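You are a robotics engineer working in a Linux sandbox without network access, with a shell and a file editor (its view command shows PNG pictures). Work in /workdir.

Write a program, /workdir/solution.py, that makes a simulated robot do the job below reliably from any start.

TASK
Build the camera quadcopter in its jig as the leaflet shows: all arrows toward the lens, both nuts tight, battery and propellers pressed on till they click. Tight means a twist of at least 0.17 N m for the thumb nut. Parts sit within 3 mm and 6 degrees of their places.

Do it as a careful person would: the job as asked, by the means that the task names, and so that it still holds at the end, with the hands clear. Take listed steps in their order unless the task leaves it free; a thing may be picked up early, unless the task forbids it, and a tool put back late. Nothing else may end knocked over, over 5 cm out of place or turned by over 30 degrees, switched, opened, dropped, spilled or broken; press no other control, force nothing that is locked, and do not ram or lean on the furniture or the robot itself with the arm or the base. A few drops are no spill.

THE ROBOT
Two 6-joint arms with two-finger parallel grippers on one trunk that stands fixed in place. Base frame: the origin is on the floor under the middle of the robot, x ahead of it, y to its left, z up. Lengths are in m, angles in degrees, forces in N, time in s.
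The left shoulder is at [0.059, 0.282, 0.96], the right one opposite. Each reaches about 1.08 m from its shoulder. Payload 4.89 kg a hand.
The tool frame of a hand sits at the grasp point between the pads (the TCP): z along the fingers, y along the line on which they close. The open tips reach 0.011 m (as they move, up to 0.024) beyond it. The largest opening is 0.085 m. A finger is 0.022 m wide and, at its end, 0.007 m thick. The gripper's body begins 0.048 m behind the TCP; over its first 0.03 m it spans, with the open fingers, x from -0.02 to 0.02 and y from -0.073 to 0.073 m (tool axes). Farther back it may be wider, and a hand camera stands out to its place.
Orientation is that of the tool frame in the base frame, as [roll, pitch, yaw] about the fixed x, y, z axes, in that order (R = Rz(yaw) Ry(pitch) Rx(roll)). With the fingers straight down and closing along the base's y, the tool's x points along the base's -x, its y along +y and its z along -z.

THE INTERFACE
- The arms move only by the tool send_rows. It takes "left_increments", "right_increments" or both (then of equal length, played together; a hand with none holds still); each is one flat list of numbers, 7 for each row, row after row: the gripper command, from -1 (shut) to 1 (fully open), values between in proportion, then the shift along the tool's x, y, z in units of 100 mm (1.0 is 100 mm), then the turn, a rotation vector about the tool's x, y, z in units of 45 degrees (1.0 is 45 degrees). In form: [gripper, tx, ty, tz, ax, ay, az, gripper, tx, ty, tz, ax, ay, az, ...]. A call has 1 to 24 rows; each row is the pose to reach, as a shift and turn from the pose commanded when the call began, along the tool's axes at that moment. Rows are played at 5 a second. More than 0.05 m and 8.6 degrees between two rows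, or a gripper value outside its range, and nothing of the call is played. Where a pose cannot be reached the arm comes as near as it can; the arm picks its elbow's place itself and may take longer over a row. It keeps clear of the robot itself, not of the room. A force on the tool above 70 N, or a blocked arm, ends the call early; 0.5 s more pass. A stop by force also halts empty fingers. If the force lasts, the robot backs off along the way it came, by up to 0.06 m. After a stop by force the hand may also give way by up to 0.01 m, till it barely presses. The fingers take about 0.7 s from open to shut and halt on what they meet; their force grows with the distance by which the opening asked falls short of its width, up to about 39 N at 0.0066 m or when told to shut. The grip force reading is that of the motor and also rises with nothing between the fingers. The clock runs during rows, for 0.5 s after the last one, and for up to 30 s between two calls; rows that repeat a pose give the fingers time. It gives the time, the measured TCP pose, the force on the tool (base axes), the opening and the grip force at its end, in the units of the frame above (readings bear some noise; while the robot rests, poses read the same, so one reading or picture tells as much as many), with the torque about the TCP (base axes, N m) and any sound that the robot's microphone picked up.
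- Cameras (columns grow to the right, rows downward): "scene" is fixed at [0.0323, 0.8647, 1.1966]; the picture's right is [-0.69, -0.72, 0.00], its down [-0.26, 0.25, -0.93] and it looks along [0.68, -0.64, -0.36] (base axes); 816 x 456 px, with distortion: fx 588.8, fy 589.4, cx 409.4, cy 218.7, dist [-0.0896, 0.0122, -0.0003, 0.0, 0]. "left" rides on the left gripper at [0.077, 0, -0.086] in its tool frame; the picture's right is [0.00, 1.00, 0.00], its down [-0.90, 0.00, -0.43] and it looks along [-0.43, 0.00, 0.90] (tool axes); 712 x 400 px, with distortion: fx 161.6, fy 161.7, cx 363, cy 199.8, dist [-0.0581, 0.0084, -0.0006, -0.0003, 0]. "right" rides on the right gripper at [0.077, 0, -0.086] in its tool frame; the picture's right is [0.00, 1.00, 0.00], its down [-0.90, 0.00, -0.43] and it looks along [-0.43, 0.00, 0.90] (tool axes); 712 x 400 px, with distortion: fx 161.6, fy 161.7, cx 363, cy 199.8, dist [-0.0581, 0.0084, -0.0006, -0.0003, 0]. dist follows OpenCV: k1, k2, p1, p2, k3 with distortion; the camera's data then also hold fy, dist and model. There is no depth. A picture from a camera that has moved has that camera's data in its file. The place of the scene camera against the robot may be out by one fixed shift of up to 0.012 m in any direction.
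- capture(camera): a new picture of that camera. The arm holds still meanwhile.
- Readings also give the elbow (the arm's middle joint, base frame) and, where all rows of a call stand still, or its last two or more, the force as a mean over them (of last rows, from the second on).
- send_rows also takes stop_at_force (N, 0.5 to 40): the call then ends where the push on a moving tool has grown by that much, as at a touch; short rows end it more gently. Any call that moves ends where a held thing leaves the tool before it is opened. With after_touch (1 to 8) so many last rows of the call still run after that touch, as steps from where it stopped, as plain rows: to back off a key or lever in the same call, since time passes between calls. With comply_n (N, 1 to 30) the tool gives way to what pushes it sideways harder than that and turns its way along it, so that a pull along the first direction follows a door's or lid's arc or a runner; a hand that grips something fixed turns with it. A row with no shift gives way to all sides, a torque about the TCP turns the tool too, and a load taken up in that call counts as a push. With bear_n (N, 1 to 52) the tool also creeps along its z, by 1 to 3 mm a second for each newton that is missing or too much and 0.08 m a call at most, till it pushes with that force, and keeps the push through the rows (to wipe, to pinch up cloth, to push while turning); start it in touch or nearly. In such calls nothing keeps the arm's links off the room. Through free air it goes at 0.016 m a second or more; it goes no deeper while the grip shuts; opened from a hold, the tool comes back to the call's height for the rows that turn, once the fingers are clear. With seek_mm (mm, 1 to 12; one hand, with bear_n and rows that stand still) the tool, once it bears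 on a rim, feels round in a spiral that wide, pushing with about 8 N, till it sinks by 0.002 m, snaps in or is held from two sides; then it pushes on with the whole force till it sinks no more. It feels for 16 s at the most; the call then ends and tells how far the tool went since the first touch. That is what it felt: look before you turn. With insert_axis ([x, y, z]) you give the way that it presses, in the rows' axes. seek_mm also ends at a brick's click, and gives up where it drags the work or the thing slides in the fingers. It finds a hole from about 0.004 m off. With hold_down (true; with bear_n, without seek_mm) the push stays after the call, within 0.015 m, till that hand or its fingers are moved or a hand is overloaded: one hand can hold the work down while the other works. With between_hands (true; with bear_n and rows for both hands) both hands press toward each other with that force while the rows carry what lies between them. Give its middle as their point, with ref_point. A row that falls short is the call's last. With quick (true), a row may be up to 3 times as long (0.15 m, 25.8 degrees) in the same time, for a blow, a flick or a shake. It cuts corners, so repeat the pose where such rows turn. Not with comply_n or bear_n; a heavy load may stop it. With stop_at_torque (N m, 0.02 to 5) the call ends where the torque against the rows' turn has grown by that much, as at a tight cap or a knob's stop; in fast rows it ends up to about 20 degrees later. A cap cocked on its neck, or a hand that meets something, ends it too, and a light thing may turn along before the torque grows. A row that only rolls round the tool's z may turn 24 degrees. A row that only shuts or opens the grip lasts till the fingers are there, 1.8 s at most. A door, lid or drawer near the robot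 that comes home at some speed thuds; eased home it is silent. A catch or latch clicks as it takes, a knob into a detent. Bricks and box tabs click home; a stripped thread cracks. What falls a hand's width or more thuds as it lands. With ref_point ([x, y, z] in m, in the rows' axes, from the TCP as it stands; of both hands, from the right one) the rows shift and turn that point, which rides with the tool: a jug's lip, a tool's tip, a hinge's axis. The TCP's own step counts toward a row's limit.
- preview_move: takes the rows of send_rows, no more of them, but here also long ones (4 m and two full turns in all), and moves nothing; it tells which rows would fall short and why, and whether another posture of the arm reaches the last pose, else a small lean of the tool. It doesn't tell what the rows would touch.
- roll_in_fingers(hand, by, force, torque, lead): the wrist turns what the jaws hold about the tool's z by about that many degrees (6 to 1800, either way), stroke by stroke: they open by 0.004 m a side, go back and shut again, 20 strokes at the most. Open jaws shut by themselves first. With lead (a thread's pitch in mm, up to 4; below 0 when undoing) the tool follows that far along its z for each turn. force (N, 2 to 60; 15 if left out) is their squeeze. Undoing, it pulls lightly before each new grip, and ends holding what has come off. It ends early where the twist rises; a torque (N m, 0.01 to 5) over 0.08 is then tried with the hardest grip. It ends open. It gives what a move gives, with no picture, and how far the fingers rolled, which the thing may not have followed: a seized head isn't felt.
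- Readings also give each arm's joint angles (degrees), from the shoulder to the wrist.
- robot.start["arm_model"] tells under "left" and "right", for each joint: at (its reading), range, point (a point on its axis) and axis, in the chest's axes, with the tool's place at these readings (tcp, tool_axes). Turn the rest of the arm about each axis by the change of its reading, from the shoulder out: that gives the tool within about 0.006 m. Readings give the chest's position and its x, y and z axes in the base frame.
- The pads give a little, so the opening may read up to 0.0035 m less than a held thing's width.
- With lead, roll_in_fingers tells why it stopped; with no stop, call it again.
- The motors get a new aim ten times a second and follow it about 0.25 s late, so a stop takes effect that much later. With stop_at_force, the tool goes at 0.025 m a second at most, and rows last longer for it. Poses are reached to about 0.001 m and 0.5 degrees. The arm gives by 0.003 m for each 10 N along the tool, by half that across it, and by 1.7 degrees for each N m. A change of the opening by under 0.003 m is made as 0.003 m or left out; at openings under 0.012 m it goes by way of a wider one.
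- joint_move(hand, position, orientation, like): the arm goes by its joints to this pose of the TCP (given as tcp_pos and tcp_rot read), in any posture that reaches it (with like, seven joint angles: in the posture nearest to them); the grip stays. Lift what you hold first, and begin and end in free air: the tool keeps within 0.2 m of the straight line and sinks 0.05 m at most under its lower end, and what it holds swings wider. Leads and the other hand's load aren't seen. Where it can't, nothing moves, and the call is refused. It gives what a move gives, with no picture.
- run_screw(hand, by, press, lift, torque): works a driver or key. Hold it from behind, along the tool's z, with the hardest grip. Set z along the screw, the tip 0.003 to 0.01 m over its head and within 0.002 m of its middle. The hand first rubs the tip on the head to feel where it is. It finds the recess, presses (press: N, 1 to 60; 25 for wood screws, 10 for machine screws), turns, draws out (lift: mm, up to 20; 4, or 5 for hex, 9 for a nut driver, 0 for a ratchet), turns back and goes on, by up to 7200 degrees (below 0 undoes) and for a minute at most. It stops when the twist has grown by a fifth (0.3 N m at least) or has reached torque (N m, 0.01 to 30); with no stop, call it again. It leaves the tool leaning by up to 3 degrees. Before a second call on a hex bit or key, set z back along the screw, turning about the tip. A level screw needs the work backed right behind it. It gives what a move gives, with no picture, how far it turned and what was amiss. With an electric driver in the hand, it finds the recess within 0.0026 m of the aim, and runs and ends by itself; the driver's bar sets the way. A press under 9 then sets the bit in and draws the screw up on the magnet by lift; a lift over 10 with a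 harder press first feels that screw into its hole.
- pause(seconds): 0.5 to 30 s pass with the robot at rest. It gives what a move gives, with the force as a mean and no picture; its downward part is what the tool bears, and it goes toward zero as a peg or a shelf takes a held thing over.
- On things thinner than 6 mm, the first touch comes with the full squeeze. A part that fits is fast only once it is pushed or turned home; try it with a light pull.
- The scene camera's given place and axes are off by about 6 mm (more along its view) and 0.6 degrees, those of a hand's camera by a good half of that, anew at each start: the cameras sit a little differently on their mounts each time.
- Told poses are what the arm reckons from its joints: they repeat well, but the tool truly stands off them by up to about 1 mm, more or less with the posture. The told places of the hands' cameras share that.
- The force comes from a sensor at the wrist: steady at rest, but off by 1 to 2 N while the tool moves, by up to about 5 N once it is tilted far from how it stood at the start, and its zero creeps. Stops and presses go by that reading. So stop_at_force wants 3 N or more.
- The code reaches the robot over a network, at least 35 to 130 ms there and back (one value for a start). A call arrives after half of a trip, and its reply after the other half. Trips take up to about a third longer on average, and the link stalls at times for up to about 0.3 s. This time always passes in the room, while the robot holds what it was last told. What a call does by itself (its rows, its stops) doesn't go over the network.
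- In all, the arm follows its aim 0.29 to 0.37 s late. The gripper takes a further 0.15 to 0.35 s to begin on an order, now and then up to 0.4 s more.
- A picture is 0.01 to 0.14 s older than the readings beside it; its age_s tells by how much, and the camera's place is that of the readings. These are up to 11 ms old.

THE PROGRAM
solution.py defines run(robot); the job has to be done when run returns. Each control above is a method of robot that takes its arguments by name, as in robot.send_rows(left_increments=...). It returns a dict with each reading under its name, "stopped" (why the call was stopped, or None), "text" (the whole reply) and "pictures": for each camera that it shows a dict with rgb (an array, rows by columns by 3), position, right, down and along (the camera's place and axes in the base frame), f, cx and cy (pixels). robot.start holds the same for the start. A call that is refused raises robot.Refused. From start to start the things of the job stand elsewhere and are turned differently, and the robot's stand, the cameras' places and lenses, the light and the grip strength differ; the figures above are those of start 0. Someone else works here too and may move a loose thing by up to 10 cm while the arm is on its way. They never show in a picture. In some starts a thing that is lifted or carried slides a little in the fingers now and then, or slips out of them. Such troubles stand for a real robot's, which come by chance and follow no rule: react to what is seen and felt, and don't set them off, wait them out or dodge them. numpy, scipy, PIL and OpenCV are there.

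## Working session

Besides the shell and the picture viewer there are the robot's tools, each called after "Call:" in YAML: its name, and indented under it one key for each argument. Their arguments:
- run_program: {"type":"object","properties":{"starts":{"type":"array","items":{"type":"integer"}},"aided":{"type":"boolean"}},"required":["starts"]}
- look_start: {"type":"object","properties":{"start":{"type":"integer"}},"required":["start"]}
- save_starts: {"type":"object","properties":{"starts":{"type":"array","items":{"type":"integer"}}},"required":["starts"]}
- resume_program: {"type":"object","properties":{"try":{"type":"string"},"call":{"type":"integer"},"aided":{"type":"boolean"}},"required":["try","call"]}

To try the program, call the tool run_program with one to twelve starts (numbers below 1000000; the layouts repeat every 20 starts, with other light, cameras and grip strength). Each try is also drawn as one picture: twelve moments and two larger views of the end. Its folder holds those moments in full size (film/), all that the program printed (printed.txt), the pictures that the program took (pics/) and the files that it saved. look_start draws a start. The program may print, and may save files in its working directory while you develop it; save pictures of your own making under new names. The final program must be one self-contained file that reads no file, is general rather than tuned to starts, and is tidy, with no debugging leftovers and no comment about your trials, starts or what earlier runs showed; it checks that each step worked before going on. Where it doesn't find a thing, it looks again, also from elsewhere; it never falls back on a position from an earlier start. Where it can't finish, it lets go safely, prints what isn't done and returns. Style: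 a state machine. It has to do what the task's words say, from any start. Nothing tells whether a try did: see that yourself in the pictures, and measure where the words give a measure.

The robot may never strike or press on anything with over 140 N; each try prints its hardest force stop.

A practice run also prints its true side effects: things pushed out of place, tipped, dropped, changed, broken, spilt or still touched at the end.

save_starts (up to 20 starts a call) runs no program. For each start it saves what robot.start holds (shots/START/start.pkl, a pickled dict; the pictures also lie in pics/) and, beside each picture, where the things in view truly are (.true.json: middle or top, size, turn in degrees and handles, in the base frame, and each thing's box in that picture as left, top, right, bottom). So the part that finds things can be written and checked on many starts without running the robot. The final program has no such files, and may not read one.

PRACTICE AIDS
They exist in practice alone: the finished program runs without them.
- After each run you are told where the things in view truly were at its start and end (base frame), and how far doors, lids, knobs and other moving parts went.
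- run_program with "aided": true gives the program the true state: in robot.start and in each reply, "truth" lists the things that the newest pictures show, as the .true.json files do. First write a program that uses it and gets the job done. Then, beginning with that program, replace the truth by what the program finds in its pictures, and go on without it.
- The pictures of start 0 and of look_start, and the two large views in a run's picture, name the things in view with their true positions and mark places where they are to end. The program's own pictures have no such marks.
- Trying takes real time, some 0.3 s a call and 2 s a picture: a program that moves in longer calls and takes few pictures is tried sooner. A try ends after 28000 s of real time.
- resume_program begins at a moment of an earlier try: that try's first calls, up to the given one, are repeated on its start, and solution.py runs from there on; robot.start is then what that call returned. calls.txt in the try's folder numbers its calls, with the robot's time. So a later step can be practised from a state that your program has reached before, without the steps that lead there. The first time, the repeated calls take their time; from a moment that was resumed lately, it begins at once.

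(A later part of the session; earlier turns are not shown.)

```bash
cd /workdir && cat dev/src/i_plan.py dev/src/j_look.py
```

```text
from h_world import *  # DEV


# ---------------------------------------------------------------- how each part is held, and where it goes

class Grip:
    """A way to hold a part: the pads reach down to a spot (mm), turned by yaw and pitched about their line."""

    def __init__(self, spot, width, yaw, pitch, cost, aside=0.0):
        rotation = turn(Z, yaw) @ DOWN @ turn(Y, pitch)
        rising = rotation[:, 0] * np.sign(rotation[2, 0])
        tip = np.array(spot) + aside * rotation[:, 0] + rising * np.r_[[6 * (abs(pitch) < 45)] * 2, 11.2]
        self.tool = frame(rotation, tip * MM - tip_reach(width * MM) * rotation[:, 2])
        self.width, self.pitch, self.cost = width * MM, abs(pitch), cost + abs(pitch) / 12


def grips(spots, width, yaws, cost=0.0, pitches=(0, 12, 24, 36), aside=0.0):
    """Grips at each of the spots, the earlier spots preferred."""
    return [Grip(spot, width, yaw, pitch, cost + 0.25 * rank, aside) for rank, spot in enumerate(spots)
            for yaw in yaws for pitch in sorted({sign * p for p in pitches for sign in (-1, 1)})]


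ONE, ACROSS, SQUARE, ROUND = (0,), (0, 180), (0, 90, 180, 270), range(0, 360, 20)
BOARD_GRIPS = grips([(0, 0, 1.5), (0, 0, 3.5)], 40.2, ACROSS) + grips([(0, 0, 1.5), (0, 0, 3.5)], 40.2, (90, 270), 0.5)
HUB_GRIPS = grips([(0, 0, 1.5), (0, 0, 3.5), (0, 0, 5.5)], 14, ONE)
GRIPS = {ARM: grips([(x, 0, low) for low in (1.5, 3.5) for x in (47, 42, 80, 30, 68)], 15.8, ACROSS)
              + grips([(MOTOR, 0, 14)], 29.4, ROUND, 4),
         CLAMP: grips([(x, 0, 0.6) for x in (5, -5, 15, -15, 28, -28)], 56.2, ACROSS) + grips([(66, 0, 4)], 26.6, SQUARE, 4),
         SPEED: BOARD_GRIPS, FLIGHT: BOARD_GRIPS, GREEN: HUB_GRIPS, ORANGE: HUB_GRIPS,
         LENS: grips([(0, 0, 10), (0, 0, 13)], 19.6, ACROSS),
         SLEEVE: [grip for aside in (0, -4, 4) for grip in grips([(0, 0, 11)], 12.7, ONE, abs(aside) / 10, aside=aside)]
                 + grips([(0, 0, 8), (0, 0, 4)], 12.7, ONE, 2, (48, 60)),
         DECK: grips([(0, 0, 0.5), (6, 0, 0.5), (-6, 0, 0.5), (0, 0, 3)], 36.6, ACROSS),
         NUT: grips([(0, 0, 8), (0, 0, 5)], 24, ONE, pitches=(0, 12, 24, 36, 44)),
         BATTERY: grips([(0, 0, 10), (8, 0, 10), (-8, 0, 10)], 29.2, ONE)}


class Step:
    """One part to be fitted: its seat in the jig (mm), and how far over it the part meets its guides."""

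    def __init__(self, stage, kind, seat, entry, yaw=0.0, turns=None, pitch=36):
        self.stage, self.kind, self.entry, self.pitch = stage, kind, entry * MM, pitch
        self.seat, self.turns = frame(turn(Z, yaw), np.array(seat) * MM), turns or kind.spins
        self.carrier = self.part = None


def leaflet_steps():
    diagonals = [np.degrees(np.arctan2(j, i)) for i, j in CORNERS]
    arms = [Step(2, ARM, (0, 0, 18), 9.5, yaw) for yaw in diagonals]
    steps = arms + [Step(3, CLAMP, (0, 0, 28), 44), Step(4, SPEED, (0, 0, 31), 21),
                    Step(5, LENS, (66, 0, 31), 8.2), Step(5, FLIGHT, (0, 0, 40), 12),
                    *[Step(6, SLEEVE, (STUD * side, 0, 31), 41) for side in (-1, 1)],
                    Step(7, DECK, (0, 0, 57), 15),
                    *[Step(8, NUT, (STUD * side, 0, 60), 12, pitch=0) for side in (-1, 1)],
                    Step(9, BATTERY, (0, 0, 60), 8)]
    for (i, j), arm in zip(CORNERS, arms):
        steps.append(Step(10, ORANGE if i == j else GREEN, (MOTOR, 0, 31), 13, turns=range(0, 360, 30)))
        steps[-1].carrier = arm
    return steps


# ---------------------------------------------------------------- choosing what to do next

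class Access:
    """A hand with a grip on a part at some pose: what it costs, how wide the fingers may open, what is in the way."""

    def __init__(self, hand, grip, pose, cost):
        self.hand, self.grip, self.pose, self.cost = hand, grip, pose, cost
        self.tool = pose @ grip.tool
        self.opening, self.blockers = None, None


class Planner:
    """Finds hands, grips and free places by which a part can be taken and put."""

    BLOCKED = 8

    def __init__(self, world):
        self.world = world

    def reachable(self, grip_list, poses, rise=0.03, hands=None):
        """Every hand and grip that reaches one of the (pose, cost) pairs, the cheapest first."""
        options, pairs = [], list(itertools.product(poses, grip_list))
        tools = np.array([pose @ grip.tool for (pose, _), grip in pairs])
        lean = np.degrees(np.arccos(np.clip(-tools[:, 2, 2], -1, 1)))
        for hand in hands or self.world.hands:
            slack, roll = hand.posture(tools)
            slack = np.minimum(slack, hand.posture(frame(origin=rise * Z) @ tools)[0])
            strain = lean / 30 + np.maximum(0, 1 - slack / 0.05) + np.maximum(0, abs(roll) - 120) / 60 + abs(roll) / 1000
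            options += [Access(hand, pairs[i][1], pairs[i][0][0], pairs[i][0][1] + strain[i])
                        for i in np.flatnonzero((slack > 3 * MM) & (lean < 63))]
        return sorted(options, key=lambda access: access.cost)

    def check(self, access, part, margins):
        """Whether the fingers have room, if need be once loose things are cleared away; completes the access."""
        if access.blockers is None:
            world, tool, width = self.world, access.tool, access.grip.width
            access.blockers, shut = [], hand_bodies(tool, width)
            fixed = world.cloud(world.things(part, *world.loose), tool[:3, 3], 0.25)
            loose = {thing: world.cloud([thing], tool[:3, 3], 0.15) for thing in world.loose if thing is not part}
            best = np.inf
            for rank, margin in enumerate(margins if world.height(shut) > 0.2 * MM else ()):
                bodies = shut[:1] + hand_bodies(tool, width + 2 * margin)
                rooms = {thing: world.room(bodies, cloud, 3 * MM) for thing, cloud in loose.items() if len(cloud)}
                blockers = [thing for thing, room in rooms.items() if room < 0.6 * MM]
                room = min([world.room(bodies, fixed, 3 * MM)] + [rooms[thing] for thing in rooms if thing not in blockers])
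                cost = 0.4 * rank + 0.3 * (3 - room / MM) + self.BLOCKED * len(blockers)
                if room > 0.4 * MM and cost < best:
                    best, access.opening, access.blockers = cost, width + 2 * margin, blockers
                if best < 0.4 * (rank + 1):
                    break
            access.cost += best
        return access.cost < np.inf

    def in_the_way(self, part, pose, rise):
        """The loose things that a part would meet on its way straight up from a pose."""
        bodies = [(part.model, shifted(pose, lift * Z)) for lift in np.arange(rise, 0.045, 0.003)]
        return [thing for thing in self.world.loose if thing is not part
                and self.world.room(bodies, self.world.cloud([thing]), 2 * MM) < 1.5 * MM]

    def takings(self, part, pose=None, hands=None):
        pose = part.pose if pose is None else pose
        return self.reachable(GRIPS[part.kind], [(pose @ frame(turn(Z, yaw)), 0) for yaw in part.kind.spins], hands=hands)

    def can_take(self, access, part):
        return self.check(access, part, (5 * MM, 3.5 * MM, 2.2 * MM))

    def can_leave(self, access, part):
        return self.check(access, part, (3 * MM, 1.8 * MM))

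    def seatings(self, step):
        seat = (step.carrier.part if step.carrier else self.world.jig).pose @ step.seat
        poses = [(seat @ frame(turn(Z, yaw)), 0.02 * abs(wrap(2 * yaw)) * bool(step.carrier)) for yaw in step.turns]
        return self.reachable([grip for grip in GRIPS[step.kind] if grip.pitch <= step.pitch], poses, step.entry + 6 * MM)

    def cheapest(self, accesses, usable, part, limit=np.inf):
        """The access that costs least once its room is counted, if any is usable below the limit."""
        best = None
        for access in accesses:
            if access.cost < limit - 0.3 and usable(access, part) and access.cost < limit:
                best, limit = access, access.cost
        return best

    def best_pair(self, part, takings, leavings):
        """The cheapest way to take a part and leave it again with one hand and grip: (cost, taking, leaving)."""
        best, groups = (np.inf, None, None), {}
        for side, accesses in enumerate((takings, leavings)):
            for access in accesses:
                groups.setdefault((access.hand, access.grip), ([], []))[side].append(access)
        pairs = [(grip.cost + ends[0][0].cost + ends[1][0].cost, grip, *ends) for (_, grip), ends in groups.items() if all(ends)]
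        for least, grip, takings, leavings in sorted(pairs, key=lambda pair: pair[0]):
            if least > best[0] - 0.3:
                break
            leaving = self.cheapest(leavings, self.can_leave, part, best[0] - grip.cost)
            taking = leaving and self.cheapest(takings, self.can_take, part, best[0] - grip.cost - leaving.cost)
            if taking:
                best = grip.cost + taking.cost + leaving.cost, taking, leaving
        return best
from i_plan import *  # DEV


# ---------------------------------------------------------------- looking round

def facing(direction):
    """Fingers down, with the camera looking along this direction."""
    return turn(Z, np.degrees(np.arctan2(direction[1], direction[0]))) @ DOWN


def upright(tool):
    """The nearest rotation to the tool's with the fingers no more than 20 degrees from straight down."""
    lean = 180 - tilt(tool)
    return tool[:3, :3] if lean < 20 else turn(np.cross(tool[:3, 2], -Z), lean - 20) @ tool[:3, :3]


class Lookout:
    """Takes pictures with the hands' cameras and keeps the world up to date with them."""

    def __init__(self, world):
        self.world = world

    def find_jig(self):
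        for ahead, lean in ((0.65, 12), (0.75, 20), (0.55, 5)):
            views = []
            for hand in sorted(self.world.hands, key=lambda hand: hand.pose[1, 3] * hand.outward):
                hand.move(frame(turn(Y, -lean) @ DOWN, (ahead, 0.19 * hand.outward, 1.02)), pace=2)
                views.append(hand.look())
            pose, match = find_jig(views)
            if match > 0.45:
                self.world.jig, self.world.fixtures = Thing(JIG, pose), [Thing(UNSEEN, pose)]
                return True
        return False

    def circle_jig(self, hand):
        """Views of the jig from several sides."""
        centre, views = self.world.jig.pose[:3, 3], []
        radial = unit((centre - hand.base) * [1, 1, 0])
        for yaw, short, height, lean in ((-80, 0.05, 0.17, 0), (0, 0.15, 0.15, 25), (0, 0.04, 0.19, 0),
                                         (70, 0.1, 0.17, 15), (140, 0.03, 0.16, 0)):
            ahead = turn(Z, yaw * hand.outward) @ radial
            views += self.world.observe(hand, centre, centre - short * ahead + height * Z,
                                        turn(np.cross(ahead, Z), lean) @ facing(ahead), 0.07)
        return views

    def sweep(self, hand, shift=0.0):
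        """Views of the hand's half of the table."""
        views = []
        for row, aside in enumerate((0.44, 0.27, 0.09)):
            for ahead in (-0.17, -0.01, 0.15)[::-1 if row % 2 else 1]:
                spot = self.world.jig.pose[:3, 3] + (ahead + shift / 2, (aside + shift) * hand.outward, 0)
                views += self.world.observe(hand, spot, spot + 0.2 * Z, facing(X), 0.06)
        return views

    def touch_table(self, hand, views):
        """The table's height, felt at a bare spot near the jig."""
        world = self.world
        plan = Plan(views, world.jig.pose[:3, 3], (0.22, 0.4), 5 * MM)
        spots = plan.grid[ndimage.distance_transform_edt(np.pad(plan.layer("table", 0) > 0.6, 1))[1:-1, 1:-1] * plan.step > 0.034]
        spots = spots[np.argsort(np.linalg.norm(spots - world.jig.pose[:3, 3] + 0.1 * X, axis=1))]
        for spot in spots[::10][:4]:
            hand.opening = 22 * MM
            tool = frame(facing(spot - hand.base), spot + tip_reach(hand.opening) * Z)
            if hand.reaches(shifted(tool, 0.07 * Z)):
                world.travel(hand, shifted(tool, 0.05 * Z))
                touched = hand.feel(shifted(tool, 4 * MM * Z), 5 * MM, 4) or hand.feel(shifted(tool, -5 * MM * Z), 0.5 * MM, 3)
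                note("touch", hand.side, (hand.pose[:3, 3] - tool[:3, 3]) / MM, hand.force, hand.width / MM)  # DEV
                height = hand.pose[2, 3] - tip_reach(hand.width)
                hand.move(shifted(tool, 0.05 * Z))
                if touched and abs(height - world.table) < 3 * MM:
                    return height
        return world.table

    def calibrate(self, hand, first):
        """Learn how the hand's camera sits. Gives the views taken, which cover the hand's half of the table."""
        world, agreed = self.world, self.world.jig.pose
        close = self.circle_jig(hand)
        world.jig.pose, hand.mount, match = calibrate(close, agreed, hand.mount, 10 * MM)
        note("calibrated", hand.side, world.jig.pose[:3, 3] / MM, mmdeg(difference(hand.mount, np.eye(4))), match)  # DEV
        if match < 0.35:
            world.jig.pose, hand.mount = agreed, np.eye(4)
            raise Setback(f"the {hand.side} camera does not show the jig as it should")
        views = close + self.sweep(hand)
        felt = shifted(world.jig.pose, (self.touch_table(hand, views) - world.table) * Z)
        felt, hand.mount, match = calibrate(close, felt, hand.mount, 0.003 * MM)
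        note("felt", hand.side, felt[:3, 3] / MM, mmdeg(difference(hand.mount, np.eye(4))), match)  # DEV
        world.jig.pose = frame(turn(Z, heading(felt)), felt[:3, 3]) if first else agreed
        hand.bias = world.jig.pose[:3, 3] - felt[:3, 3]
        hand.pose = shifted(hand.pose, hand.bias)
        for view in views:
            view.tool, view.screens = shifted(view.tool, hand.bias), [(model, shifted(pose, hand.bias)) for model, pose in view.screens]
            view.remount(hand.mount)
        return views

    def map_table(self, views):
        """Find the table's rim, the leaflet and the trays."""
        world = self.world
        plan = Plan(views, apply(world.jig.pose, (-0.03, 0, 0)), (0.29, 0.63), 5 * MM)
        world.rim = plan.tabletop()
        pose, match = find_leaflet(views, world.jig.pose)
        world.fixtures = [Thing(LEAFLET, pose)] if match > 0.35 else world.fixtures
        for kind in TRAYS:
            world.fixtures += search(kind, 1, plan, world.things(), world.rim)

    def missing(self, kind):
        return kind.count - sum(thing.kind is kind for thing in self.world.things())

    def find_parts(self, views, centre, half):
        """Add to the world those missing parts that the views show round a point."""
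        world = self.world
        plan = Plan(views, np.r_[centre[:2], world.table], half)
        for kind in PARTS:
            if self.missing(kind):
                world.loose += search(kind, self.missing(kind), plan, world.things(), world.rim)

    def close_views(self, hand, centre, like, size, count):
        views = []
        for ahead, aside in ((0.015, 0.03), (0.04, -0.03), (-0.005, -0.01))[:count]:
            views += self.world.observe(hand, centre, centre + like @ (ahead, aside, 0) + 0.125 * Z, like, size, 0.14)
        return views

    def inspect(self, hand, part, tool):
        """Measure a loose part from near by. False, and the part forgotten, if it is not there."""
        world = self.world
        views = self.close_views(hand, part.centre, upright(tool), min(part.model.radius, 0.04), 2 if tilt(part.pose) < 1 else 3)
        others = world.things(part)
        tried = [refine(Thing(part.model, part.pose @ lookalike, part.kind), views, others, world.table, (7, 5, 3, 2, 1.5), 1)
                 for lookalike in part.kind.lookalikes if views]
        best = max(tried, key=lambda thing: thing.quality, default=None)
        note("inspect", part.kind.name, len(views), [round(t.quality, 2) for t in tried], mmdeg(difference(best.pose, part.pose)) if best else "", tilt(best.pose) if best else "")  # DEV
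        if best and best.quality > 0.42:
            part.pose, part.quality = best.pose, best.quality
            show(views, part.model, part.pose, screens_near(part, others))  # DEV
            return True
        world.loose.remove(part)
        self.look_round(hand, part.centre)
        return False

    def look_round(self, hand, centre):
        """Look for missing parts in the surroundings of a point."""
        views, centre = [], np.r_[centre[:2], self.world.table]
        like = facing(centre - hand.base)
        for i, j in CORNERS:
            spot = centre + like @ (0.06 * i, 0.06 * j, 0)
            views += self.world.observe(hand, spot, spot + 0.2 * Z, like, 0.06)
        self.find_parts(views, centre, 0.17)

    def measure_hold(self, hand, views):
        """Where the held part sits in the fingers."""
        part, aboard = hand.load, [view.aboard() for view in views]
        spread = (np.array([1.5, 0.7, 0.3]) * MM, (0.5, 2, 0.5))
        hold, outlines = fit(part.model, hand.hold, aboard, (4, 3, 2, 1.5), spread)
        note("hold", mmdeg(difference(hold @ frame(origin=part.model.centre), hand.hold @ frame(origin=part.model.centre))), quality(outlines))  # DEV
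        show(views[-1:], part.model, views[-1].tool @ hold)  # DEV
        hand.hold = hold
        return quality(outlines)

    def measure_seat(self, hand, step, views):
        """How the step's seat has to be moved to agree with the views."""
        world = self.world
        if step.carrier:
            anchors, model, pose = [step.carrier.part], ARM.model, step.carrier.part.pose
        else:
            anchors, pose = [world.jig] + [thing for thing in world.seated if thing.kind is not ARM], world.jig.pose
            model = Model([solid.moved(inverse(pose) @ thing.pose) for thing in anchors for solid in thing.model.solids])
        screens = screens_near(Thing(model, pose), world.things(hand.load, *anchors))
        for view in views:
            view.screens = view.screens[:1] + [(hand.load.model, view.tool @ hand.hold)]
        seen, outlines = fit(model, pose, views, (4, 3, 2, 1.5), (np.array([2, 2, 0.3]) * MM, (0.1, 0.1, 1.5)), screens)
        note("seat", mmdeg(difference(seen @ step.seat, pose @ step.seat)), support(outlines))  # DEV
        show(views, model, seen, screens)  # DEV
        return seen @ inverse(pose)
```

```bash
cd /workdir && cat dev/src/k_job.py dev/exp/harness.py dev/exp/x1.py dev/build.py dev/edit.py dev/shown.py; cat /tmp/p.py
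```

```text
from j_look import *  # DEV


# ---------------------------------------------------------------- the job

class Job:
    """The state machine: each state does one thing, checks it, and returns the next state."""

    def __init__(self, robot):
        self.robot = robot
        self.world = World([Hand(robot, side) for side in ("left", "right")])
        self.planner, self.lookout = Planner(self.world), Lookout(self.world)
        self.steps = leaflet_steps()
        self.step = self.part = self.taking = self.leaving = None

    @property
    def hand(self):
        return self.taking.hand

    def run(self, state):
        while state:
            TAG[:] = [state.__name__, self.step and self.step.kind.name]  # DEV
            note(f"== {state.__name__} t={self.world.hands[0].reply['time']:.0f}/{self.world.hands[1].reply['time']:.0f} call={CALLS[0]} cpu={time.process_time():.0f}")  # DEV
            state = state()

    def survey(self):
        world, views = self.world, []
        self.lookout.find_jig()
        for hand in sorted(world.hands, key=lambda hand: np.linalg.norm(hand.base - world.jig.pose[:3, 3])):
            views += self.lookout.calibrate(hand, not views)
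        self.lookout.map_table(views)
        self.lookout.find_parts(views, apply(world.jig.pose, (-0.03, 0, 0)), (0.27, 0.6))
        note("found", [(t.kind.name[:3], round(t.quality, 2)) for t in world.loose])  # DEV
        return self.choose

    def choose(self):
        checkpoint(self)  # DEV
        left = [step for step in self.steps if not step.part]
        if not left:
            return None
        self.step, planner = left[0], self.planner
        leavings = planner.seatings(self.step)
        options = [(planner.best_pair(part, planner.takings(part), leavings), part)
                   for part in self.world.loose if part.kind is self.step.kind]
        (cost, self.taking, self.leaving), self.part = min(options, key=lambda option: option[0][0])
        note("choose", self.step.kind.name, self.hand.side, cost, self.taking.grip.pitch, self.part.centre)  # DEV
        return self.inspect

    def inspect(self):
        self.hand.opening = self.taking.opening
        if not self.lookout.inspect(self.hand, self.part, self.taking.tool):
            return self.choose
        cost, self.taking, self.leaving = self.planner.best_pair(
            self.part, self.planner.takings(self.part, hands=[self.hand]), self.planner.seatings(self.step))
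        return self.take

    def take(self):
        hand, tool, grip = self.hand, self.taking.tool, self.taking.grip
        hand.opening = self.taking.opening
        self.world.travel(hand, shifted(tool, -0.028 * tool[:3, 2]), settle=2)
        touched = hand.feel(tool, 4 * MM, 4)
        note("down", touched, mmdeg(difference(hand.pose, tool)), hand.force)  # DEV
        hand.set_opening(0)
        note("shut", hand.width / MM, grip.width / MM, hand.force, hand.reply[hand.side + "_gripper_force"], mmdeg(difference(hand.pose, tool)))  # DEV
        hand.load, hand.hold = self.part, inverse(grip.tool)
        hand.move(shifted(hand.pose, 0.028 * Z))
        return self.aim

    def aim(self):
        hand, step, world = self.hand, self.step, self.world
        hover = shifted(self.leaving.tool, (step.entry + 6 * MM) * Z)
        cloud, views = world.cloud(world.things(self.part), hover[:3, 3], 0.35), []
        asides = [shifted(hover, hover[:3, :3] @ (-ahead, aside, 0) + rise * Z)
                  for rise in (0, 0.015, 0.03) for ahead in (0.035, 0) for aside in (0.025, -0.025)]
        asides = [pose for pose in asides if hand.reaches(pose) and world.clearance(hand, pose, cloud, 6 * MM) > 4 * MM]
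        for pose in asides[:1] + [hover]:
            world.travel(hand, pose, settle=2)
            views.append(hand.look().balance(world.jig.pose))
        self.lookout.measure_hold(hand, views)
        self.seat = self.lookout.measure_seat(hand, step, views) @ self.leaving.pose
        return self.insert

    def insert(self):
        hand, step = self.hand, self.step
        goal = self.seat @ inverse(hand.hold)
        hand.move(shifted(goal, (step.entry + 2.5 * MM) * Z), settle=2)
        note("above", mmdeg(difference(hand.pose, goal)), hand.force)  # DEV
        hand.feel(shifted(goal, -2.5 * MM * Z), 1.5 * MM, 4)
        note("felt", mmdeg(difference(hand.pose, goal)), hand.force, sound(hand))  # DEV
        experiment(self, goal)  # DEV
        return self.release

    def release(self):
        hand, part = self.hand, self.part
        hand.load = None
        hand.set_opening(self.leaving.opening)
        part.pose, self.step.part = self.leaving.pose, part
        self.world.loose.remove(part)
        self.world.seated.append(part)
        hand.move(shifted(hand.pose, -0.03 * hand.pose[:3, 2]))
        return self.verify

    def verify(self):
        hand, part, world = self.hand, self.part, self.world
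        views = self.lookout.close_views(hand, part.centre, upright(hand.pose), min(part.model.radius, 0.04), 2)
        screens = screens_near(part, world.things())
        pose, outlines = fit(part.model, self.seat, views, (4, 3, 2, 1.5), (3 * MM, 3), screens)
        note("verify", mmdeg(difference(pose @ frame(origin=part.model.centre), self.seat @ frame(origin=part.model.centre))), quality(outlines))  # DEV
        show(views, part.model, pose, screens)  # DEV
        if part.kind is ARM:
            part.pose = frame(turn(Z, heading(pose)), np.r_[pose[:2, 3], part.pose[2, 3]])
        return self.choose
import pickle, time, os, json, traceback, re
CONF = json.load(open('/workdir/dev/conf.json'))
KINDS = {k.name: k for k in TRAYS + PARTS}
class Done(BaseException): pass
class Counting:
    def __init__(s, robot): s.r = robot; s.start = robot.start; s.Refused = robot.Refused
    def __getattr__(s, name):
        def call(**kw):
            CALLS[0] += 1
            out = getattr(s.r, name)(**kw)
            if name != 'capture' and (out.get('stopped') or name != 'send_rows' or 'bear_n' in kw or re.search('sound|heard', out['text'], re.I)):
                note('   >', CALLS[0], name, {k: v for k, v in kw.items() if 'incr' not in k}, brief(out))
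            return out
        return call
def brief(out):
    return ' | '.join(l for l in out['text'].split('\n') if not re.match(r'(left|right|chest|time)[_ :]', l)).replace('the force on the tool changed by as much as was asked', 'F').replace("; the commanded pose now lies on the row's line, as far along as the tool got", '')[:420]
def sound(hand): return ''
def checkpoint(job):
    w = job.world; n = sum(bool(s.part) for s in job.steps)
    pack = lambda L: [(t.kind.name if t.kind else 'leaflet', t.pose, t.quality) for t in L]
    pickle.dump(dict(start={k: job.robot.start[k] for k in ('arm_model', 'chest position')}, call=CALLS[0], jig=w.jig.pose, rim=w.rim, fixtures=pack(w.fixtures), seated=pack(w.seated), loose=pack(w.loose),
                     hands=[(h.mount, h.bias, h.opening) for h in w.hands], steps=[w.seated.index(s.part) if s.part else None for s in job.steps]), open(f'ck{CALLS[0]}.pkl', 'wb'))
    note('CHECKPOINT', CALLS[0], 'seated', n)
    if n >= CONF.get('stop', 99): raise Done
def restore(job, ck):
    w = job.world
    unpack = lambda L: [Thing(KINDS[n].model if n in KINDS else LEAFLET, T, KINDS.get(n)) for n, T, q in L]
    w.jig, w.rim, w.fixtures, w.seated, w.loose = Thing(JIG, ck['jig']), ck['rim'], unpack(ck['fixtures']), unpack(ck['seated']), unpack(ck['loose'])
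    for h, v in zip(w.hands, ck['hands']): h.mount, h.bias, h.opening = v
    for s, i in zip(job.steps, ck['steps']): s.part = None if i is None else w.seated[i]
    for h in w.hands: h.read(job.robot.start)
    CALLS[0] = ck['call']
def run(robot):
    t0 = time.time(); robot = Counting(robot); ck = None
    if robot.start['time'] > 0:
        ck = pickle.load(open(CONF['resume'], 'rb'))
        robot.start = {**ck['start'], **robot.start}
        if 'left_tcp_pos' not in robot.start: robot.start = {**robot.start, **robot.pause(seconds=0.5)}; ck['call'] += 1
    job = Job(robot)
    try:
        if ck: restore(job, ck)
        job.run(job.choose if ck else job.survey)
    except Done: pass
    except Exception: note(traceback.format_exc()); print(traceback.format_exc()[-500:])
    open('log.txt', 'w').write('\n'.join(LOG) + '\n')
    pickle.dump(DRIFT, open('drift.pkl', 'wb')); pickle.dump(RECORD, open('log.pkl', 'wb')); pickle.dump(SHOWN, open('shown.pkl', 'wb'))
    print('real', round(time.time() - t0), 'cpu', round(time.process_time()), 'seated', len(job.world.seated))
def experiment(job, goal):
    hand, kind = job.hand, job.step.kind
    left = lambda: mmdeg(difference(hand.pose, goal))
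    if kind is NUT:
        for i in range(4):
            r = hand.read(job.robot.roll_in_fingers(hand=hand.side, by=1800, lead=1, torque=0.25))
            note('rolled', left(), hand.width/MM, hand.force)
            if left()[2] < 1: break
        hand.opening = hand.width
    elif kind in (BATTERY, GREEN, ORANGE):
        for f in (6, 8, 10):
            hand.feel(shifted(goal, -6*MM*Z), 0.5*MM, f); note('pushed', f, left(), hand.force)
    elif left()[2] > 1.5:
        hand.play([hand.pose]*3, bear_n=10, seek_mm=3); note('sought', left(), hand.force)
        hand.feel(shifted(goal, -2.5 * MM * Z), 1.5 * MM, 4); note('felt', left(), hand.force)
"""build.py [--final] [extra.py ...]: join dev/src into solution.py (DEV lines are kept unless --final, DEV imports never)"""
import sys,glob,re,os
final='--final' in sys.argv
extra=[a for a in sys.argv[1:] if not a.startswith('--')]
upto=[a[7:] for a in sys.argv if a.startswith('--upto=')]
files=sorted(glob.glob('/workdir/dev/src/*.py'))
if upto: files=[f for f in files if os.path.basename(f)[0]<=upto[0]]
out=[]
for f in files+extra:
    lines=[l for l in open(f).read().split('\n') if not (l.endswith('# DEV') and (final or re.match(r'from [a-z]_\w+ import',l)))]
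    out.append('\n'.join(lines).strip('\n'))
text='\n\n\n'.join(out)+'\n'
text=re.sub(r'\n{4,}','\n\n\n',text)
compile(text,'solution.py','exec')
open('/workdir/solution.py','w').write(text)
print(len(text.split('\n')),'lines')
def _p(p): return p if p.startswith('/') else '/workdir/dev/src/'+p
def sub(p,a,b):
    p=_p(p); s=open(p).read(); assert s.count(a)>=1,(p,a); open(p,'w').write(s.replace(a,b))
def between(p,a,b,new):
    p=_p(p); s=open(p).read(); i=s.index(a); j=s.index(b,i+1) if b else len(s); open(p,'w').write(s[:i]+new+s[j:])
"""shown.py run [tag words] : overlays recorded by show()"""
import sys; sys.path[:0]=['/workdir/dev']
from common import *
from types import SimpleNamespace as NS
d=glob.glob(f'/workdir/runs/{sys.argv[1]}*/')[0]; R=pickle.load(open(d+'log.pkl','rb')); S=pickle.load(open(d+'shown.pkl','rb'))
words=[w for w in sys.argv[2:] if not w[0].isdigit()]; rng=[w for w in sys.argv[2:] if w[0].isdigit()]
S=[s for s in S if all(any(x in str(s[1]) for x in w.split('|')) for w in words)]
if rng: a,b=map(int,rng[0].split('-')); S=[s for s in S if a<=s[0]<=b]
ims=[]
for n,tag,px,nr,off,w in S[:24]:
    if not len(px): continue
    v=NS(rgb=R[n]['rgb'],size=np.array([712,400])); k=max(1.5,min(6,450/(np.ptp(px,axis=0).max()+24)))
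    im=overlay(v,[NS(pixels=px,normal=nr,offset=off,weight=w)],k); ImageDraw.Draw(im).text((2,2),f'{n} {tag}',fill='yellow'); ims.append(im)
cols=4 if len(ims)<=12 else 6
sheet(ims,cols=cols,cell=(1800//cols,1500//cols)); print(len(S))
import sys; sys.path[:0]=['/workdir/dev']
from common import *
from i_plan import *
from fake import Fake
K={k.name:k for k in TRAYS+PARTS}
def mkworld(l):
    r=Fake(l,[]); w=World([Hand(r,s) for s in('left','right')])
    F=pickle.load(open(f'/workdir/dev/found/{l}.pkl','rb'))
    w.jig=Thing(JIG,F[0][1]); w.fixtures=[Thing(LEAFLET,F[1][1])]+[Thing(K[n].model,T,K[n]) for n,T,q in F[2:5]]
    w.loose=[Thing(K[n].model,T,K[n]) for n,T,q in F[5:]]
    return w
if __name__=='__main__':
  for l in map(int,sys.argv[1:]):
    w=mkworld(l); P=Planner(w); txt=''; t=time.time()
    for st in leaflet_steps():
        S=P.seatings(st); parts=[p for p in w.loose if p.kind is st.kind]
        opts=[(P.best_pair(p,P.takings(p),S),p) for p in parts]
        (c,a,b),p=min(opts,key=lambda o:o[0][0])
        ok=next((s for s in sorted(S,key=lambda s:s.cost+s.grip.cost) if P.can_leave(s,p)),None)
        tk=next((s for s in sorted(P.takings(p),key=lambda s:s.cost+s.grip.cost) if P.can_take(s,p)),None)
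        txt+=f' {st.kind.name[:3]}:'+(f'{c:.0f}'+(f'p{a.grip.pitch}' if a.grip.pitch else '')+'B'*len(a.blockers+b.blockers) if a else 'R')
        if not a or a.grip.pitch: txt+='('+(f'p{tk.grip.pitch}' if tk else 'NOTAKE')+','+(f'p{ok.grip.pitch}' if ok else 'NOSEAT')+')'
        txt+='W'*len(P.in_the_way(p,p.pose,.004))+'S'*len(P.in_the_way(p,S[0].pose,0) if S else [])
        w.loose.remove(p); p.pose=(b or ok).pose if (b or ok) else w.jig.pose@st.seat; w.seated.append(p); st.part=p
    print(l,f'{time.time()-t:.0f}s',txt,flush=True)
```

```bash
cd /workdir && ls runs/009_start68 | head -30; grep -v '^== \(inspect\|take\|aim\|release\|verify\)' runs/009_start68/log.txt | cut -c1-330 | sed -n 1,230p
```

```text
calls.txt
ck113.pkl
ck133.pkl
ck155.pkl
ck178.pkl
ck198.pkl
ck222.pkl
ck245.pkl
ck268.pkl
ck289.pkl
ck312.pkl
ck335.pkl
ck359.pkl
ck383.pkl
ck407.pkl
ck430.pkl
ck453.pkl
ck478.pkl
ck70.pkl
ck93.pkl
drift.pkl
film
film.png
log.pkl
log.txt
pics
printed.txt
shown.pkl
solution.py
== survey t=0/0 call=0 cpu=0
calibrated left [679.82  99.77 739.52] [ 2.42  0.53  0.29 -0.11 -0.55  0.62] 0.65
   > 36 send_rows {'stop_at_force': 3} stopped in row 13 (left hand): F
touch left [ 0.48 -0.17  0.13] [0.1 0.1 1. ] 22.3
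felt left [679.81  99.77 739.66] [ 2.44  0.62  0.18 -0.1  -0.57  0.66] 0.65
calibrated right [679.68 100.08 739.19] [-1.44  3.27 -4.34  0.07  0.23 -0.6 ] 0.67
   > 69 send_rows {'stop_at_force': 3} stopped in row 12 (right hand): F
touch right [0.52 0.42 0.16] [-0.2 -0.2  1.1] 21.5
felt right [679.67 100.08 739.32] [-1.49  3.35 -4.45  0.08  0.25 -0.62] 0.67
found [('mot', 0.58), ('mot', 0.48), ('mot', 0.48), ('mot', 0.46), ('cla', 0.41), ('top', 0.57), ('bat', 0.53), ('spe', 0.53), ('fli', 0.73), ('gre', 0.61), ('gre', 0.61), ('ora', 0.72), ('ora', 0.61), ('thu', 0.58), ('thu', 0.48), ('spa', 0.58), ('spa', 0.55), ('fli', 0.47)]
== choose t=51/96 call=70 cpu=25
CHECKPOINT 70 seated 0
choose motor arm left 0.71 0 [0.54 0.28 0.76]
inspect motor arm 2 [0.7] [ 2.7   0.03  0.01 -0.    0.    0.14] 0.0
down False [-0.16  0.24  0.85  0.09  0.21 -0.22] [-0.2  0.3  0.7]
shut 15.9 15.8 [-0.3  0.8  3.4] 40.0 [ 0.04 -0.36  1.05  0.21 -0.19 -0.22]
hold [ 0.24  0.13  0.18  0.08 -0.89  0.64] 0.39
seat [ 1.25 -0.6   0.14 -0.06 -0.11  0.  ] 0.41
== insert t=140/122 call=83 cpu=26
above [ 0.33  0.53 11.64  0.12  0.16 -0.09] [-0.4  0.6  0.6]
   > 85 send_rows {'stop_at_force': 4} stopped in row 10 (left hand): F
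felt [ 0.23 -0.77  1.64  0.05  0.23 -0.09] [-0.3  0.5  1.7] 
   > 86 send_rows {'bear_n': 10, 'seek_mm': 3} the left tool went since the first touch: [-0.0017, 0.0008, -0.0004] | stopped in row 3 (left hand): it sank and bears again, or is held from two sides; the commanded pose is now the measured one
sought [-1.57  0.23  1.04 -0.51 -0.76  0.89] [1.  1.  0.9]
   > 87 send_rows {'stop_at_force': 4} stopped in row 3 (left hand): F
felt [-1.27  0.03  0.84 -0.23 -0.33  0.8 ] [0.4 0.9 0.3]
verify [-0.19 -0.   -0.77 -0.64  0.5  -0.26] 0.39
== choose t=158/122 call=93 cpu=27
CHECKPOINT 93 seated 1
choose motor arm left 0.6 0 [0.65 0.3  0.76]
inspect motor arm 2 [0.67] [-1.99 -0.6  -0.01 -0.   -0.    0.12] 0.0
down False [-0.07 -0.44  0.35  0.1   0.02  0.22] [0.  0.5 0.6]
shut 15.9 15.8 [0.2 0.2 1.2] 40.1 [ 0.03 -0.44  0.35  0.    0.    0.22]
hold [ 0.47  0.03  0.02 -0.02 -0.95  0.59] 0.46
seat [ 0.85  0.44 -0.05  0.04 -0.01  0.1 ] 0.48
== insert t=175/122 call=105 cpu=27
above [ 0.49  0.14 12.49  0.07  0.25  0.17] [-0.4  0.6 -0.1]
   > 107 send_rows {'stop_at_force': 4} stopped in row 10 (left hand): F
felt [ 0.49  0.24  1.49 -0.07  0.11  0.17] [-0.7  0.4  1.7] 
verify [ 0.36  0.75 -0.26 -0.84  0.59 -0.14] 0.43
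== choose t=186/122 call=113 cpu=27
CHECKPOINT 113 seated 2
choose motor arm left 0.76 0 [0.51 0.13 0.76]
inspect motor arm 2 [0.65] [-0.21  1.13 -0.    0.    0.   -1.69] 0.0
down False [ 0.61 -0.38 -0.35 -0.2   0.25 -0.38] [0.4 0.6 1.1]
shut 15.9 15.8 [0.2 0.4 0.7] 39.8 [ 0.51 -0.28 -0.35 -0.2   0.25 -0.38]
hold [ 2.62 -0.14  0.89  0.32 -5.03  0.84] 0.45
seat [-0.27  0.41  0.4  -0.05 -0.03  0.08] 0.6
== insert t=202/122 call=125 cpu=28
above [ 0.07  0.26 12.1   0.07 -0.2  -0.  ] [0.1 0.4 0.2]
   > 127 send_rows {'stop_at_force': 4} stopped in row 10 (left hand): F
felt [ 0.17  0.16  0.2  -0.21  0.08 -0.1 ] [0.  0.1 0.6] 
verify [ 0.64 -0.45  0.31 -0.7   1.79  0.59] 0.4
== choose t=212/122 call=133 cpu=28
CHECKPOINT 133 seated 3
choose motor arm left 4.33 0 [0.59 0.43 0.76]
inspect motor arm 3 [0.59] [ 0.18 -2.02  0.26  1.56 -7.34  0.67] 0.0
down False [ 0.33 -0.03 -0.35 -0.09  0.21 -0.03] [-0.4  0.7  0.6]
shut 15.9 15.8 [0.1 0.4 0.9] 39.3 [ 0.33 -0.03 -0.35 -0.09  0.21 -0.03]
hold [ 0.34 -0.12 -0.46  0.49 -0.37  0.57] 0.43
seat [-0.8  -0.44  0.37 -0.06 -0.04 -0.12] 0.67
== insert t=236/122 call=147 cpu=29
above [ 0.16 -0.21 11.26 -0.34  0.05  0.1 ] [-0.1  0.8  0.7]
   > 149 send_rows {'stop_at_force': 4} stopped in row 10 (left hand): F
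felt [ 0.56 -0.21  0.36  0.01  0.12  0.1 ] [0.3 0.7 1.9] 
verify [ 0.38  0.98 -0.62 -0.78 -0.1  -0.21] 0.39
== choose t=246/122 call=155 cpu=30
CHECKPOINT 155 seated 4
choose clamp plate left 1.01 0 [ 0.48 -0.09  0.75]
inspect clamp plate 2 [0.72] [ 1.53  0.25 -0.   -0.    0.   -1.32] 0.0
down False [-0.1  -0.51 -0.88  0.11 -0.19 -0.1 ] [0. 1. 1.]
shut 56.0 56.2 [0.2 0.4 0.8] 39.5 [-0.4  -0.71 -0.28  0.11 -0.09 -0.1 ]
hold [ 0.83  0.1  -0.7  -0.3  -1.9   0.75] 0.57
seat [-0.19  0.11 -0.23 -0.15 -0.16  0.  ] 0.66
== insert t=263/122 call=167 cpu=30
above [-0.45  0.17 47.03 -0.06  0.06 -0.09] [-0.3  0.2 -0.3]
   > 170 send_rows {'stop_at_force': 4} stopped in row 10 (left hand): F
felt [-0.65 -0.33  2.03  0.34 -0.14  0.4 ] [0.  0.6 0.3] 
   > 171 send_rows {'bear_n': 10, 'seek_mm': 3} the left tool went since the first touch: [0.0013, 0.0004, -0.0007]
sought [ 0.85  0.07  1.13  0.34  0.46 -0.61] [-2.1  2.   7.3]
   > 172 send_rows {'stop_at_force': 4} stopped in row 3 (left hand): F
felt [ 0.85  0.07  1.13  0.34  0.26 -0.7 ] [-0.3  1.1  1.2]
verify [ 1.06  0.51  0.44  0.12  0.09 -0.86] 0.62
== choose t=297/122 call=178 cpu=30
CHECKPOINT 178 seated 5
choose speed controller left 1.37 0 [0.81 0.09 0.74]
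inspect speed controller 2 [0.74, 0.57, 0.61, 0.57] [ 0.49  0.85 -0.    0.   -0.   -1.64] 0.0
down False [ 0.29 -0.44  0.69 -0.09  0.05  0.07] [0.3 0.6 1.1]
shut 40.9 40.2 [0.2 1.4 1.2] 39.7 [ 0.29 -0.34  0.69 -0.09  0.05  0.07]
hold [ 0.1  -0.06  0.28 -0.16 -0.1   0.28] 0.72
seat [ 0.78  0.92  0.27 -0.39  0.01 -0.1 ] 0.68
== insert t=315/122 call=190 cpu=31
above [-0.27  0.46 23.94 -0.07  0.5  -0.43] [0.1 0.4 0.7]
   > 192 send_rows {'stop_at_force': 4} stopped in row 18 (left hand): F
felt [ 0.23 -0.14  1.04 -0.18 -0.1   0.07] [0.2 0.6 1.4] 
verify [ 0.44 -0.48  0.33  1.91  2.46 -0.43] 0.76
== choose t=326/122 call=198 cpu=31
CHECKPOINT 198 seated 6
choose flight camera right 0.66 0 [ 0.86 -0.06  0.75]
inspect flight camera 2 [0.68, 0.45, 0.45, 0.5] [ 1.01 -1.6   0.    0.   -0.    6.46] 0.0
down False [-0.1   0.18  0.01  0.39 -0.09  0.21] [-0.8  0.4  0.2]
shut 20.0 19.6 [-0.5  0.2  0.3] 39.6 [-0.2   0.28  0.01  0.39 -0.09  0.21]
hold [ 3.000e-02  1.200e-01  4.400e-01  1.000e-02  1.051e+01 -0.000e+00] 0.52
seat [ 1.04  0.2   1.19 -0.07  0.05  1.04] 0.61
== insert t=331/350 call=212 cpu=32
above [-0.28 -0.84 10.83 -0.03  0.06  0.09] [-0.1  1.2  0.2]
   > 214 send_rows {'stop_at_force': 4} stopped in row 7 (right hand): F
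felt [ 0.02 -0.24  5.53 -0.03  0.06  0.09] [-0.5  0.3  1.8] 
   > 215 send_rows {'bear_n': 10, 'seek_mm': 3} the right tool went since the first touch: [-0.0021, -0.0011, -0.0082] | stopped in row 3 (right hand): it sank and bears again, or is held from two sides; the commanded pose is now the measured one
sought [-2.18 -0.64 -4.07 -0.04  0.66 -0.01] [-0.4 -0.1  2.7]
   > 216 send_rows {'stop_at_force': 4} stopped in row 2 (right hand): F
felt [-1.58  0.26 -3.67 -0.04  0.36 -0.01] [-1.4  0.7  0.8]
verify [-1.32 -1.08 -3.83  1.16 -4.93  0.21] 0.53
== choose t=331/368 call=222 cpu=33
CHECKPOINT 222 seated 7
choose flight controller right 1.18 0 [ 0.81 -0.28  0.74]
inspect flight controller 2 [0.71, 0.56, 0.6, 0.56] [ 0.28  0.37  0.   -0.    0.    0.24] 0.0
down False [ 0.12 -0.12  0.83 -0.29 -0.09 -0.18] [-0.3 -0.2  0.4]
shut 40.9 40.2 [-0.8 -0.2  0.7] 39.9 [ 0.02 -0.02  0.83 -0.29 -0.09 -0.18]
hold [ 0.3   0.19  0.14  0.17  0.17 -0.09] 0.7
seat [ 0.39  0.38  0.14 -0.13  0.26  1.16] 0.53
== insert t=331/390 call=235 cpu=34
above [ 0.08 -0.15 14.25 -0.04 -0.13 -0.02] [0.1 0.8 0.6]
   > 237 send_rows {'stop_at_force': 4} stopped in row 12 (right hand): F
felt [ 0.28 -0.25  1.65 -0.04 -0.23 -0.02] [-0.4 -0.5  2. ] 
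   > 238 send_rows {'bear_n': 10, 'seek_mm': 3} the right tool went since the first touch: [-0.0022, -0.0025, 0.0003] | stopped in row 3 (right hand): it sank and bears again, or is held from two sides; the commanded pose is now the measured one
sought [-2.02 -2.35  1.75  0.96 -0.42  0.57] [0.  1.6 0.5]
   > 239 send_rows {'stop_at_force': 4} stopped in row 3 (right hand): F
felt [-1.32 -2.35  1.55  0.66 -0.32  0.57] [0.4 1.  0.6]
verify [-1.53 -2.08  2.35  0.59  0.61  0.63] 0.62
== choose t=331/411 call=245 cpu=34
CHECKPOINT 245 seated 8
choose spacer sleeve left 0.01 0 [0.47 0.04 0.75]
inspect spacer sleeve 2 [0.71] [ 2.56  0.09  0.    0.   -0.   -8.41] 0.0
down False [ 0.3  -0.11 -0.31 -0.17  0.11 -0.01] [0.  0.6 1.1]
shut 12.5 12.7 [-0.1  0.7  0.6] 40.0 [ 0.4  -0.01 -0.41 -0.28  0.3  -0.01]
hold [-0.09 -0.11  0.07 -0.07  0.    0.  ] 0.73
seat [-0.99 -0.69  0.78  0.72 -0.45 -0.03] 0.63
== insert t=435/417 call=258 cpu=35
above [ 0.2   0.29 43.74 -0.33 -0.12  0.27] [0.4 0.8 0.2]
   > 260 send_rows {'stop_at_force': 4} stopped in row 13 (left hand): F
felt [ 0.5   0.39 28.44 -0.33 -0.12  0.27] [0.5 0.6 1.6] 
   > 261 send_rows {'bear_n': 10, 'seek_mm': 3} the left tool went since the first touch: [0.0015, 0.0004, -0.0289] | stopped in row 3 (left hand): it sank and bears again, or is held from two sides; the commanded pose is now the measured one
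sought [ 2.    0.69 -0.56  0.01 -0.36 -0.13] [0.  0.8 1.8]
   > 262 send_rows {'stop_at_force': 4} stopped in row 2 (left hand): F
felt [ 1.4   0.29 -0.66  0.07 -0.49 -0.12] [0.2 0.6 1. ]
verify [ 1.88  1.13 -0.79  0.49 -1.72  0.64] 0.55
== choose t=450/417 call=268 cpu=35
CHECKPOINT 268 seated 9
choose spacer sleeve left 0.61 0 [ 0.65 -0.22  0.75]
inspect spacer sleeve 2 [0.71] [-1.61  0.99  0.   -0.    0.    4.88] 0.0
down False [ 0.32  0.56 -0.21 -0.01  0.28 -0.13] [0.  0.8 1.1]
shut 12.5 12.7 [0.5 0.6 1.2] 39.8 [ 0.32  0.46 -0.21  0.29 -0.13 -0.13]
hold [-1.2  -0.15  0.06 -0.03  0.69  0.01] 0.72
seat [-0.33 -1.71  0.21  0.41 -0.01  0.03] 0.63
== insert t=467/417 call=280 cpu=36
above [-1.000e-02 -1.600e-01  4.313e+01 -7.000e-02  3.000e-01  1.200e-01] [0.5 0.9 1.5]
   > 283 send_rows {'stop_at_force': 4} stopped in row 7 (left hand): F
felt [ 0.49  0.34  0.13 -0.07  0.3  -0.38] [0.8 0.7 2.4] 
verify [-0.19  0.77  2.3  -0.45 -1.74 -0.11] 0.47
== choose t=482/417 call=289 cpu=36
CHECKPOINT 289 seated 10
choose top deck right 0.59 0 [ 0.71 -0.15  0.76]
inspect top deck 2 [0.73] [ 0.32 -0.38  0.41 -0.26  0.08 -0.  ] 0.48
down False [-0.27  0.08 -0.52 -0.02 -0.03 -0.08] [0.2 0.2 0.4]
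shut 36.8 36.6 [0.2 0.  0.2] 39.2 [-0.37  0.08 -0.22 -0.02 -0.03 -0.08]
hold [-0.26  0.16 -0.24 -0.28  0.32 -0.22] 0.66
seat [-0.63 -1.3   0.52  0.77 -0.31  1.31] 0.56
== insert t=486/503 call=302 cpu=36
above [ 0.55 -0.55 17.55 -0.1  -0.07  0.06] [-0.2  0.3  0. ]
   > 304 send_rows {'stop_at_force': 4} stopped in row 12 (right hand): F
felt [ 0.05  0.05  4.45 -0.1   0.03  0.06] [-0.2  0.5  1.7] 
   > 305 send_rows {'bear_n': 10, 'seek_mm': 3} the right tool went since the first touch: [0.0001, 0.0024, -0.003] | stopped in row 3 (right hand): it sank and bears again, or is held from two sides; the commanded pose is now the measured one
sought [ 0.35  2.65  1.35 -1.    0.43 -0.44] [ 0.  -0.5  1.4]
   > 306 send_rows {'stop_at_force': 4} stopped in row 4 (right hand): F
felt [ 0.25  2.15  1.45 -0.3   0.33 -0.54] [0.1 0.  1.1]
verify [ 0.56  1.9   1.03 -1.11  0.39 -0.46] 0.62
== choose t=486/523 call=312 cpu=37
CHECKPOINT 312 seated 11
choose thumb nut left 0.01 0 [0.52 0.02 0.75]
inspect thumb nut 2 [0.75] [ 1.23 -1.57  0.   -0.   -0.   -5.4 ] 0.0
down False [ 0.14 -0.14 -0.1  -0.11  0.34  0.14] [0.2 0.4 1.2]
shut 24.9 24.0 [0.2 0.6 1.2] 40.1 [ 0.04 -0.14 -0.2   0.02 -0.14  0.13]
hold [-0.25 -0.09  0.17 -0.    2.32  0.02] 0.75
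seat [-0.16  0.98  0.24 -0.21 -0.13 -0.17] 0.59
== insert t=542/526 call=325 cpu=37
above [-0.21 -0.44 14.82  0.24 -0.07 -0.19] [0.2 0.8 0.5]
   > 327 send_rows {'stop_at_force': 4} stopped in row 8 (left hand): F
felt [ 0.09 -0.14  5.82  0.21 -0.17 -0.19] [0.2 0.2 1.5] 
   > 328 roll_in_fingers {'hand': 'left', 'by': 1800, 'lead': 1, 'torque': 0.25} fingers rolled: 1050.0 | strokes: 7
rolled [   0.89   -0.24    2.62    6.17   -3.82 -149.55] 36.8 [0.3 0.  0.8]
   > 329 roll_in_fingers {'hand': 'left', 'by': 1800, 'lead': 1, 'torque': 0.25} fingers rolled: 900.0 | strokes: 6
rolled [ 3.9000e-01 -8.4000e-01 -8.0000e-02  5.8300e+00 -4.4600e+00 -1.4944e+02] 36.0 [-0.3  0.6  0.3]
verify [ 0.27 -1.17  2.12  2.8   4.63 -0.26] 0.71
== choose t=679/526 call=335 cpu=37
CHECKPOINT 335 seated 12
choose thumb nut right 0.02 0 [ 0.65 -0.29  0.75]
inspect thumb nut 2 [0.67] [-1.16  0.26  0.   -0.    0.    7.73] 0.0
down False [-1.1   1.23 -0.36  0.   -0.   -0.11] [0.3 0.2 0.1]
shut 24.9 24.0 [0.3 0.2 1.3] 39.9 [-1.    1.33 -0.16 -0.01 -0.1  -0.11]
hold [-1.78  0.16  0.04 -0.12  0.5   0.01] 0.76
seat [-0.28  0.01  1.01  0.07 -0.11  0.82] 0.57
== insert t=684/702 call=349 cpu=38
above [-0.37  0.35 14.61 -0.07 -0.02 -0.18] [0.4 0.9 0.7]
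   > 351 send_rows {'stop_at_force': 4} stopped in row 10 (right hand): F
felt [ 0.13  0.25  5.31 -0.   -0.1  -0.08] [0.3 0.1 1.4] 
   > 352 roll_in_fingers {'hand': 'right', 'by': 1800, 'lead': 1, 'torque': 0.25} fingers rolled: 1060.0 | strokes: 7
rolled [   0.93    0.45    2.71    1.93    0.47 -159.77] 36.8 [0.  0.5 0. ]
   > 353 roll_in_fingers {'hand': 'right', 'by': 1800, 'lead': 1, 'torque': 0.25} fingers rolled: 900.0 | strokes: 6
rolled [ 9.3000e-01  2.5000e-01  1.0000e-02  1.5200e+00 -4.7000e-01 -1.5967e+02] 36.0 [0.3 0.7 0.5]
verify [-0.21 -1.03  1.01 -0.73 -0.44 -0.04] 0.72
== choose t=684/837 call=359 cpu=39
CHECKPOINT 359 seated 13
choose battery right 0.48 0 [ 0.75 -0.31  0.75]
inspect battery 2 [0.61] [-0.83 -0.55  0.    0.    0.    0.66] 0.0
down False [-0.23 -0.44  0.21 -0.31 -0.08 -0.12] [-0.5  0.4  1. ]
shut 29.9 29.2 [-0.6  0.7  1. ] 39.6 [-0.23 -0.44  0.21 -0.3   0.02 -0.12]
hold [ 0.25  0.11  0.31  0.12  1.22 -0.43] 0.62
seat [-0.01  0.18  0.75 -0.   -0.1   1.26] 0.59
== insert t=684/860 call=372 cpu=39
above [-0.55  0.2  10.56 -0.32 -0.18 -0.28] [-0.3  0.6  0.1]
   > 374 send_rows {'stop_at_force': 4} stopped in row 5 (right hand): F
felt [-0.25  0.2   7.46 -0.32 -0.08 -0.28] [-0.5  0.6  1.3] 
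   > 375 send_rows {'stop_at_force': 6} stopped in row 9 (right hand): F
pushed 6 [ 0.05  0.1   7.06  0.08  0.12 -0.27] [-0.3  0.6  2.2]
   > 376 send_rows {'stop_at_force': 8} stopped in row 12 (right hand): F
pushed 8 [ 0.05  0.6   6.96 -0.02  0.02  0.22] [-0.3 -0.2  3.3]
   > 377 send_rows {'stop_at_force': 10} stopped in row 12 (right hand): F
pushed 10 [ 0.45  0.3   4.26 -0.02 -0.08  0.22] [-0.8  0.   2.1]
verify [ 0.85 -0.02  3.05 -0.43 -4.88  0.04] 0.59
```

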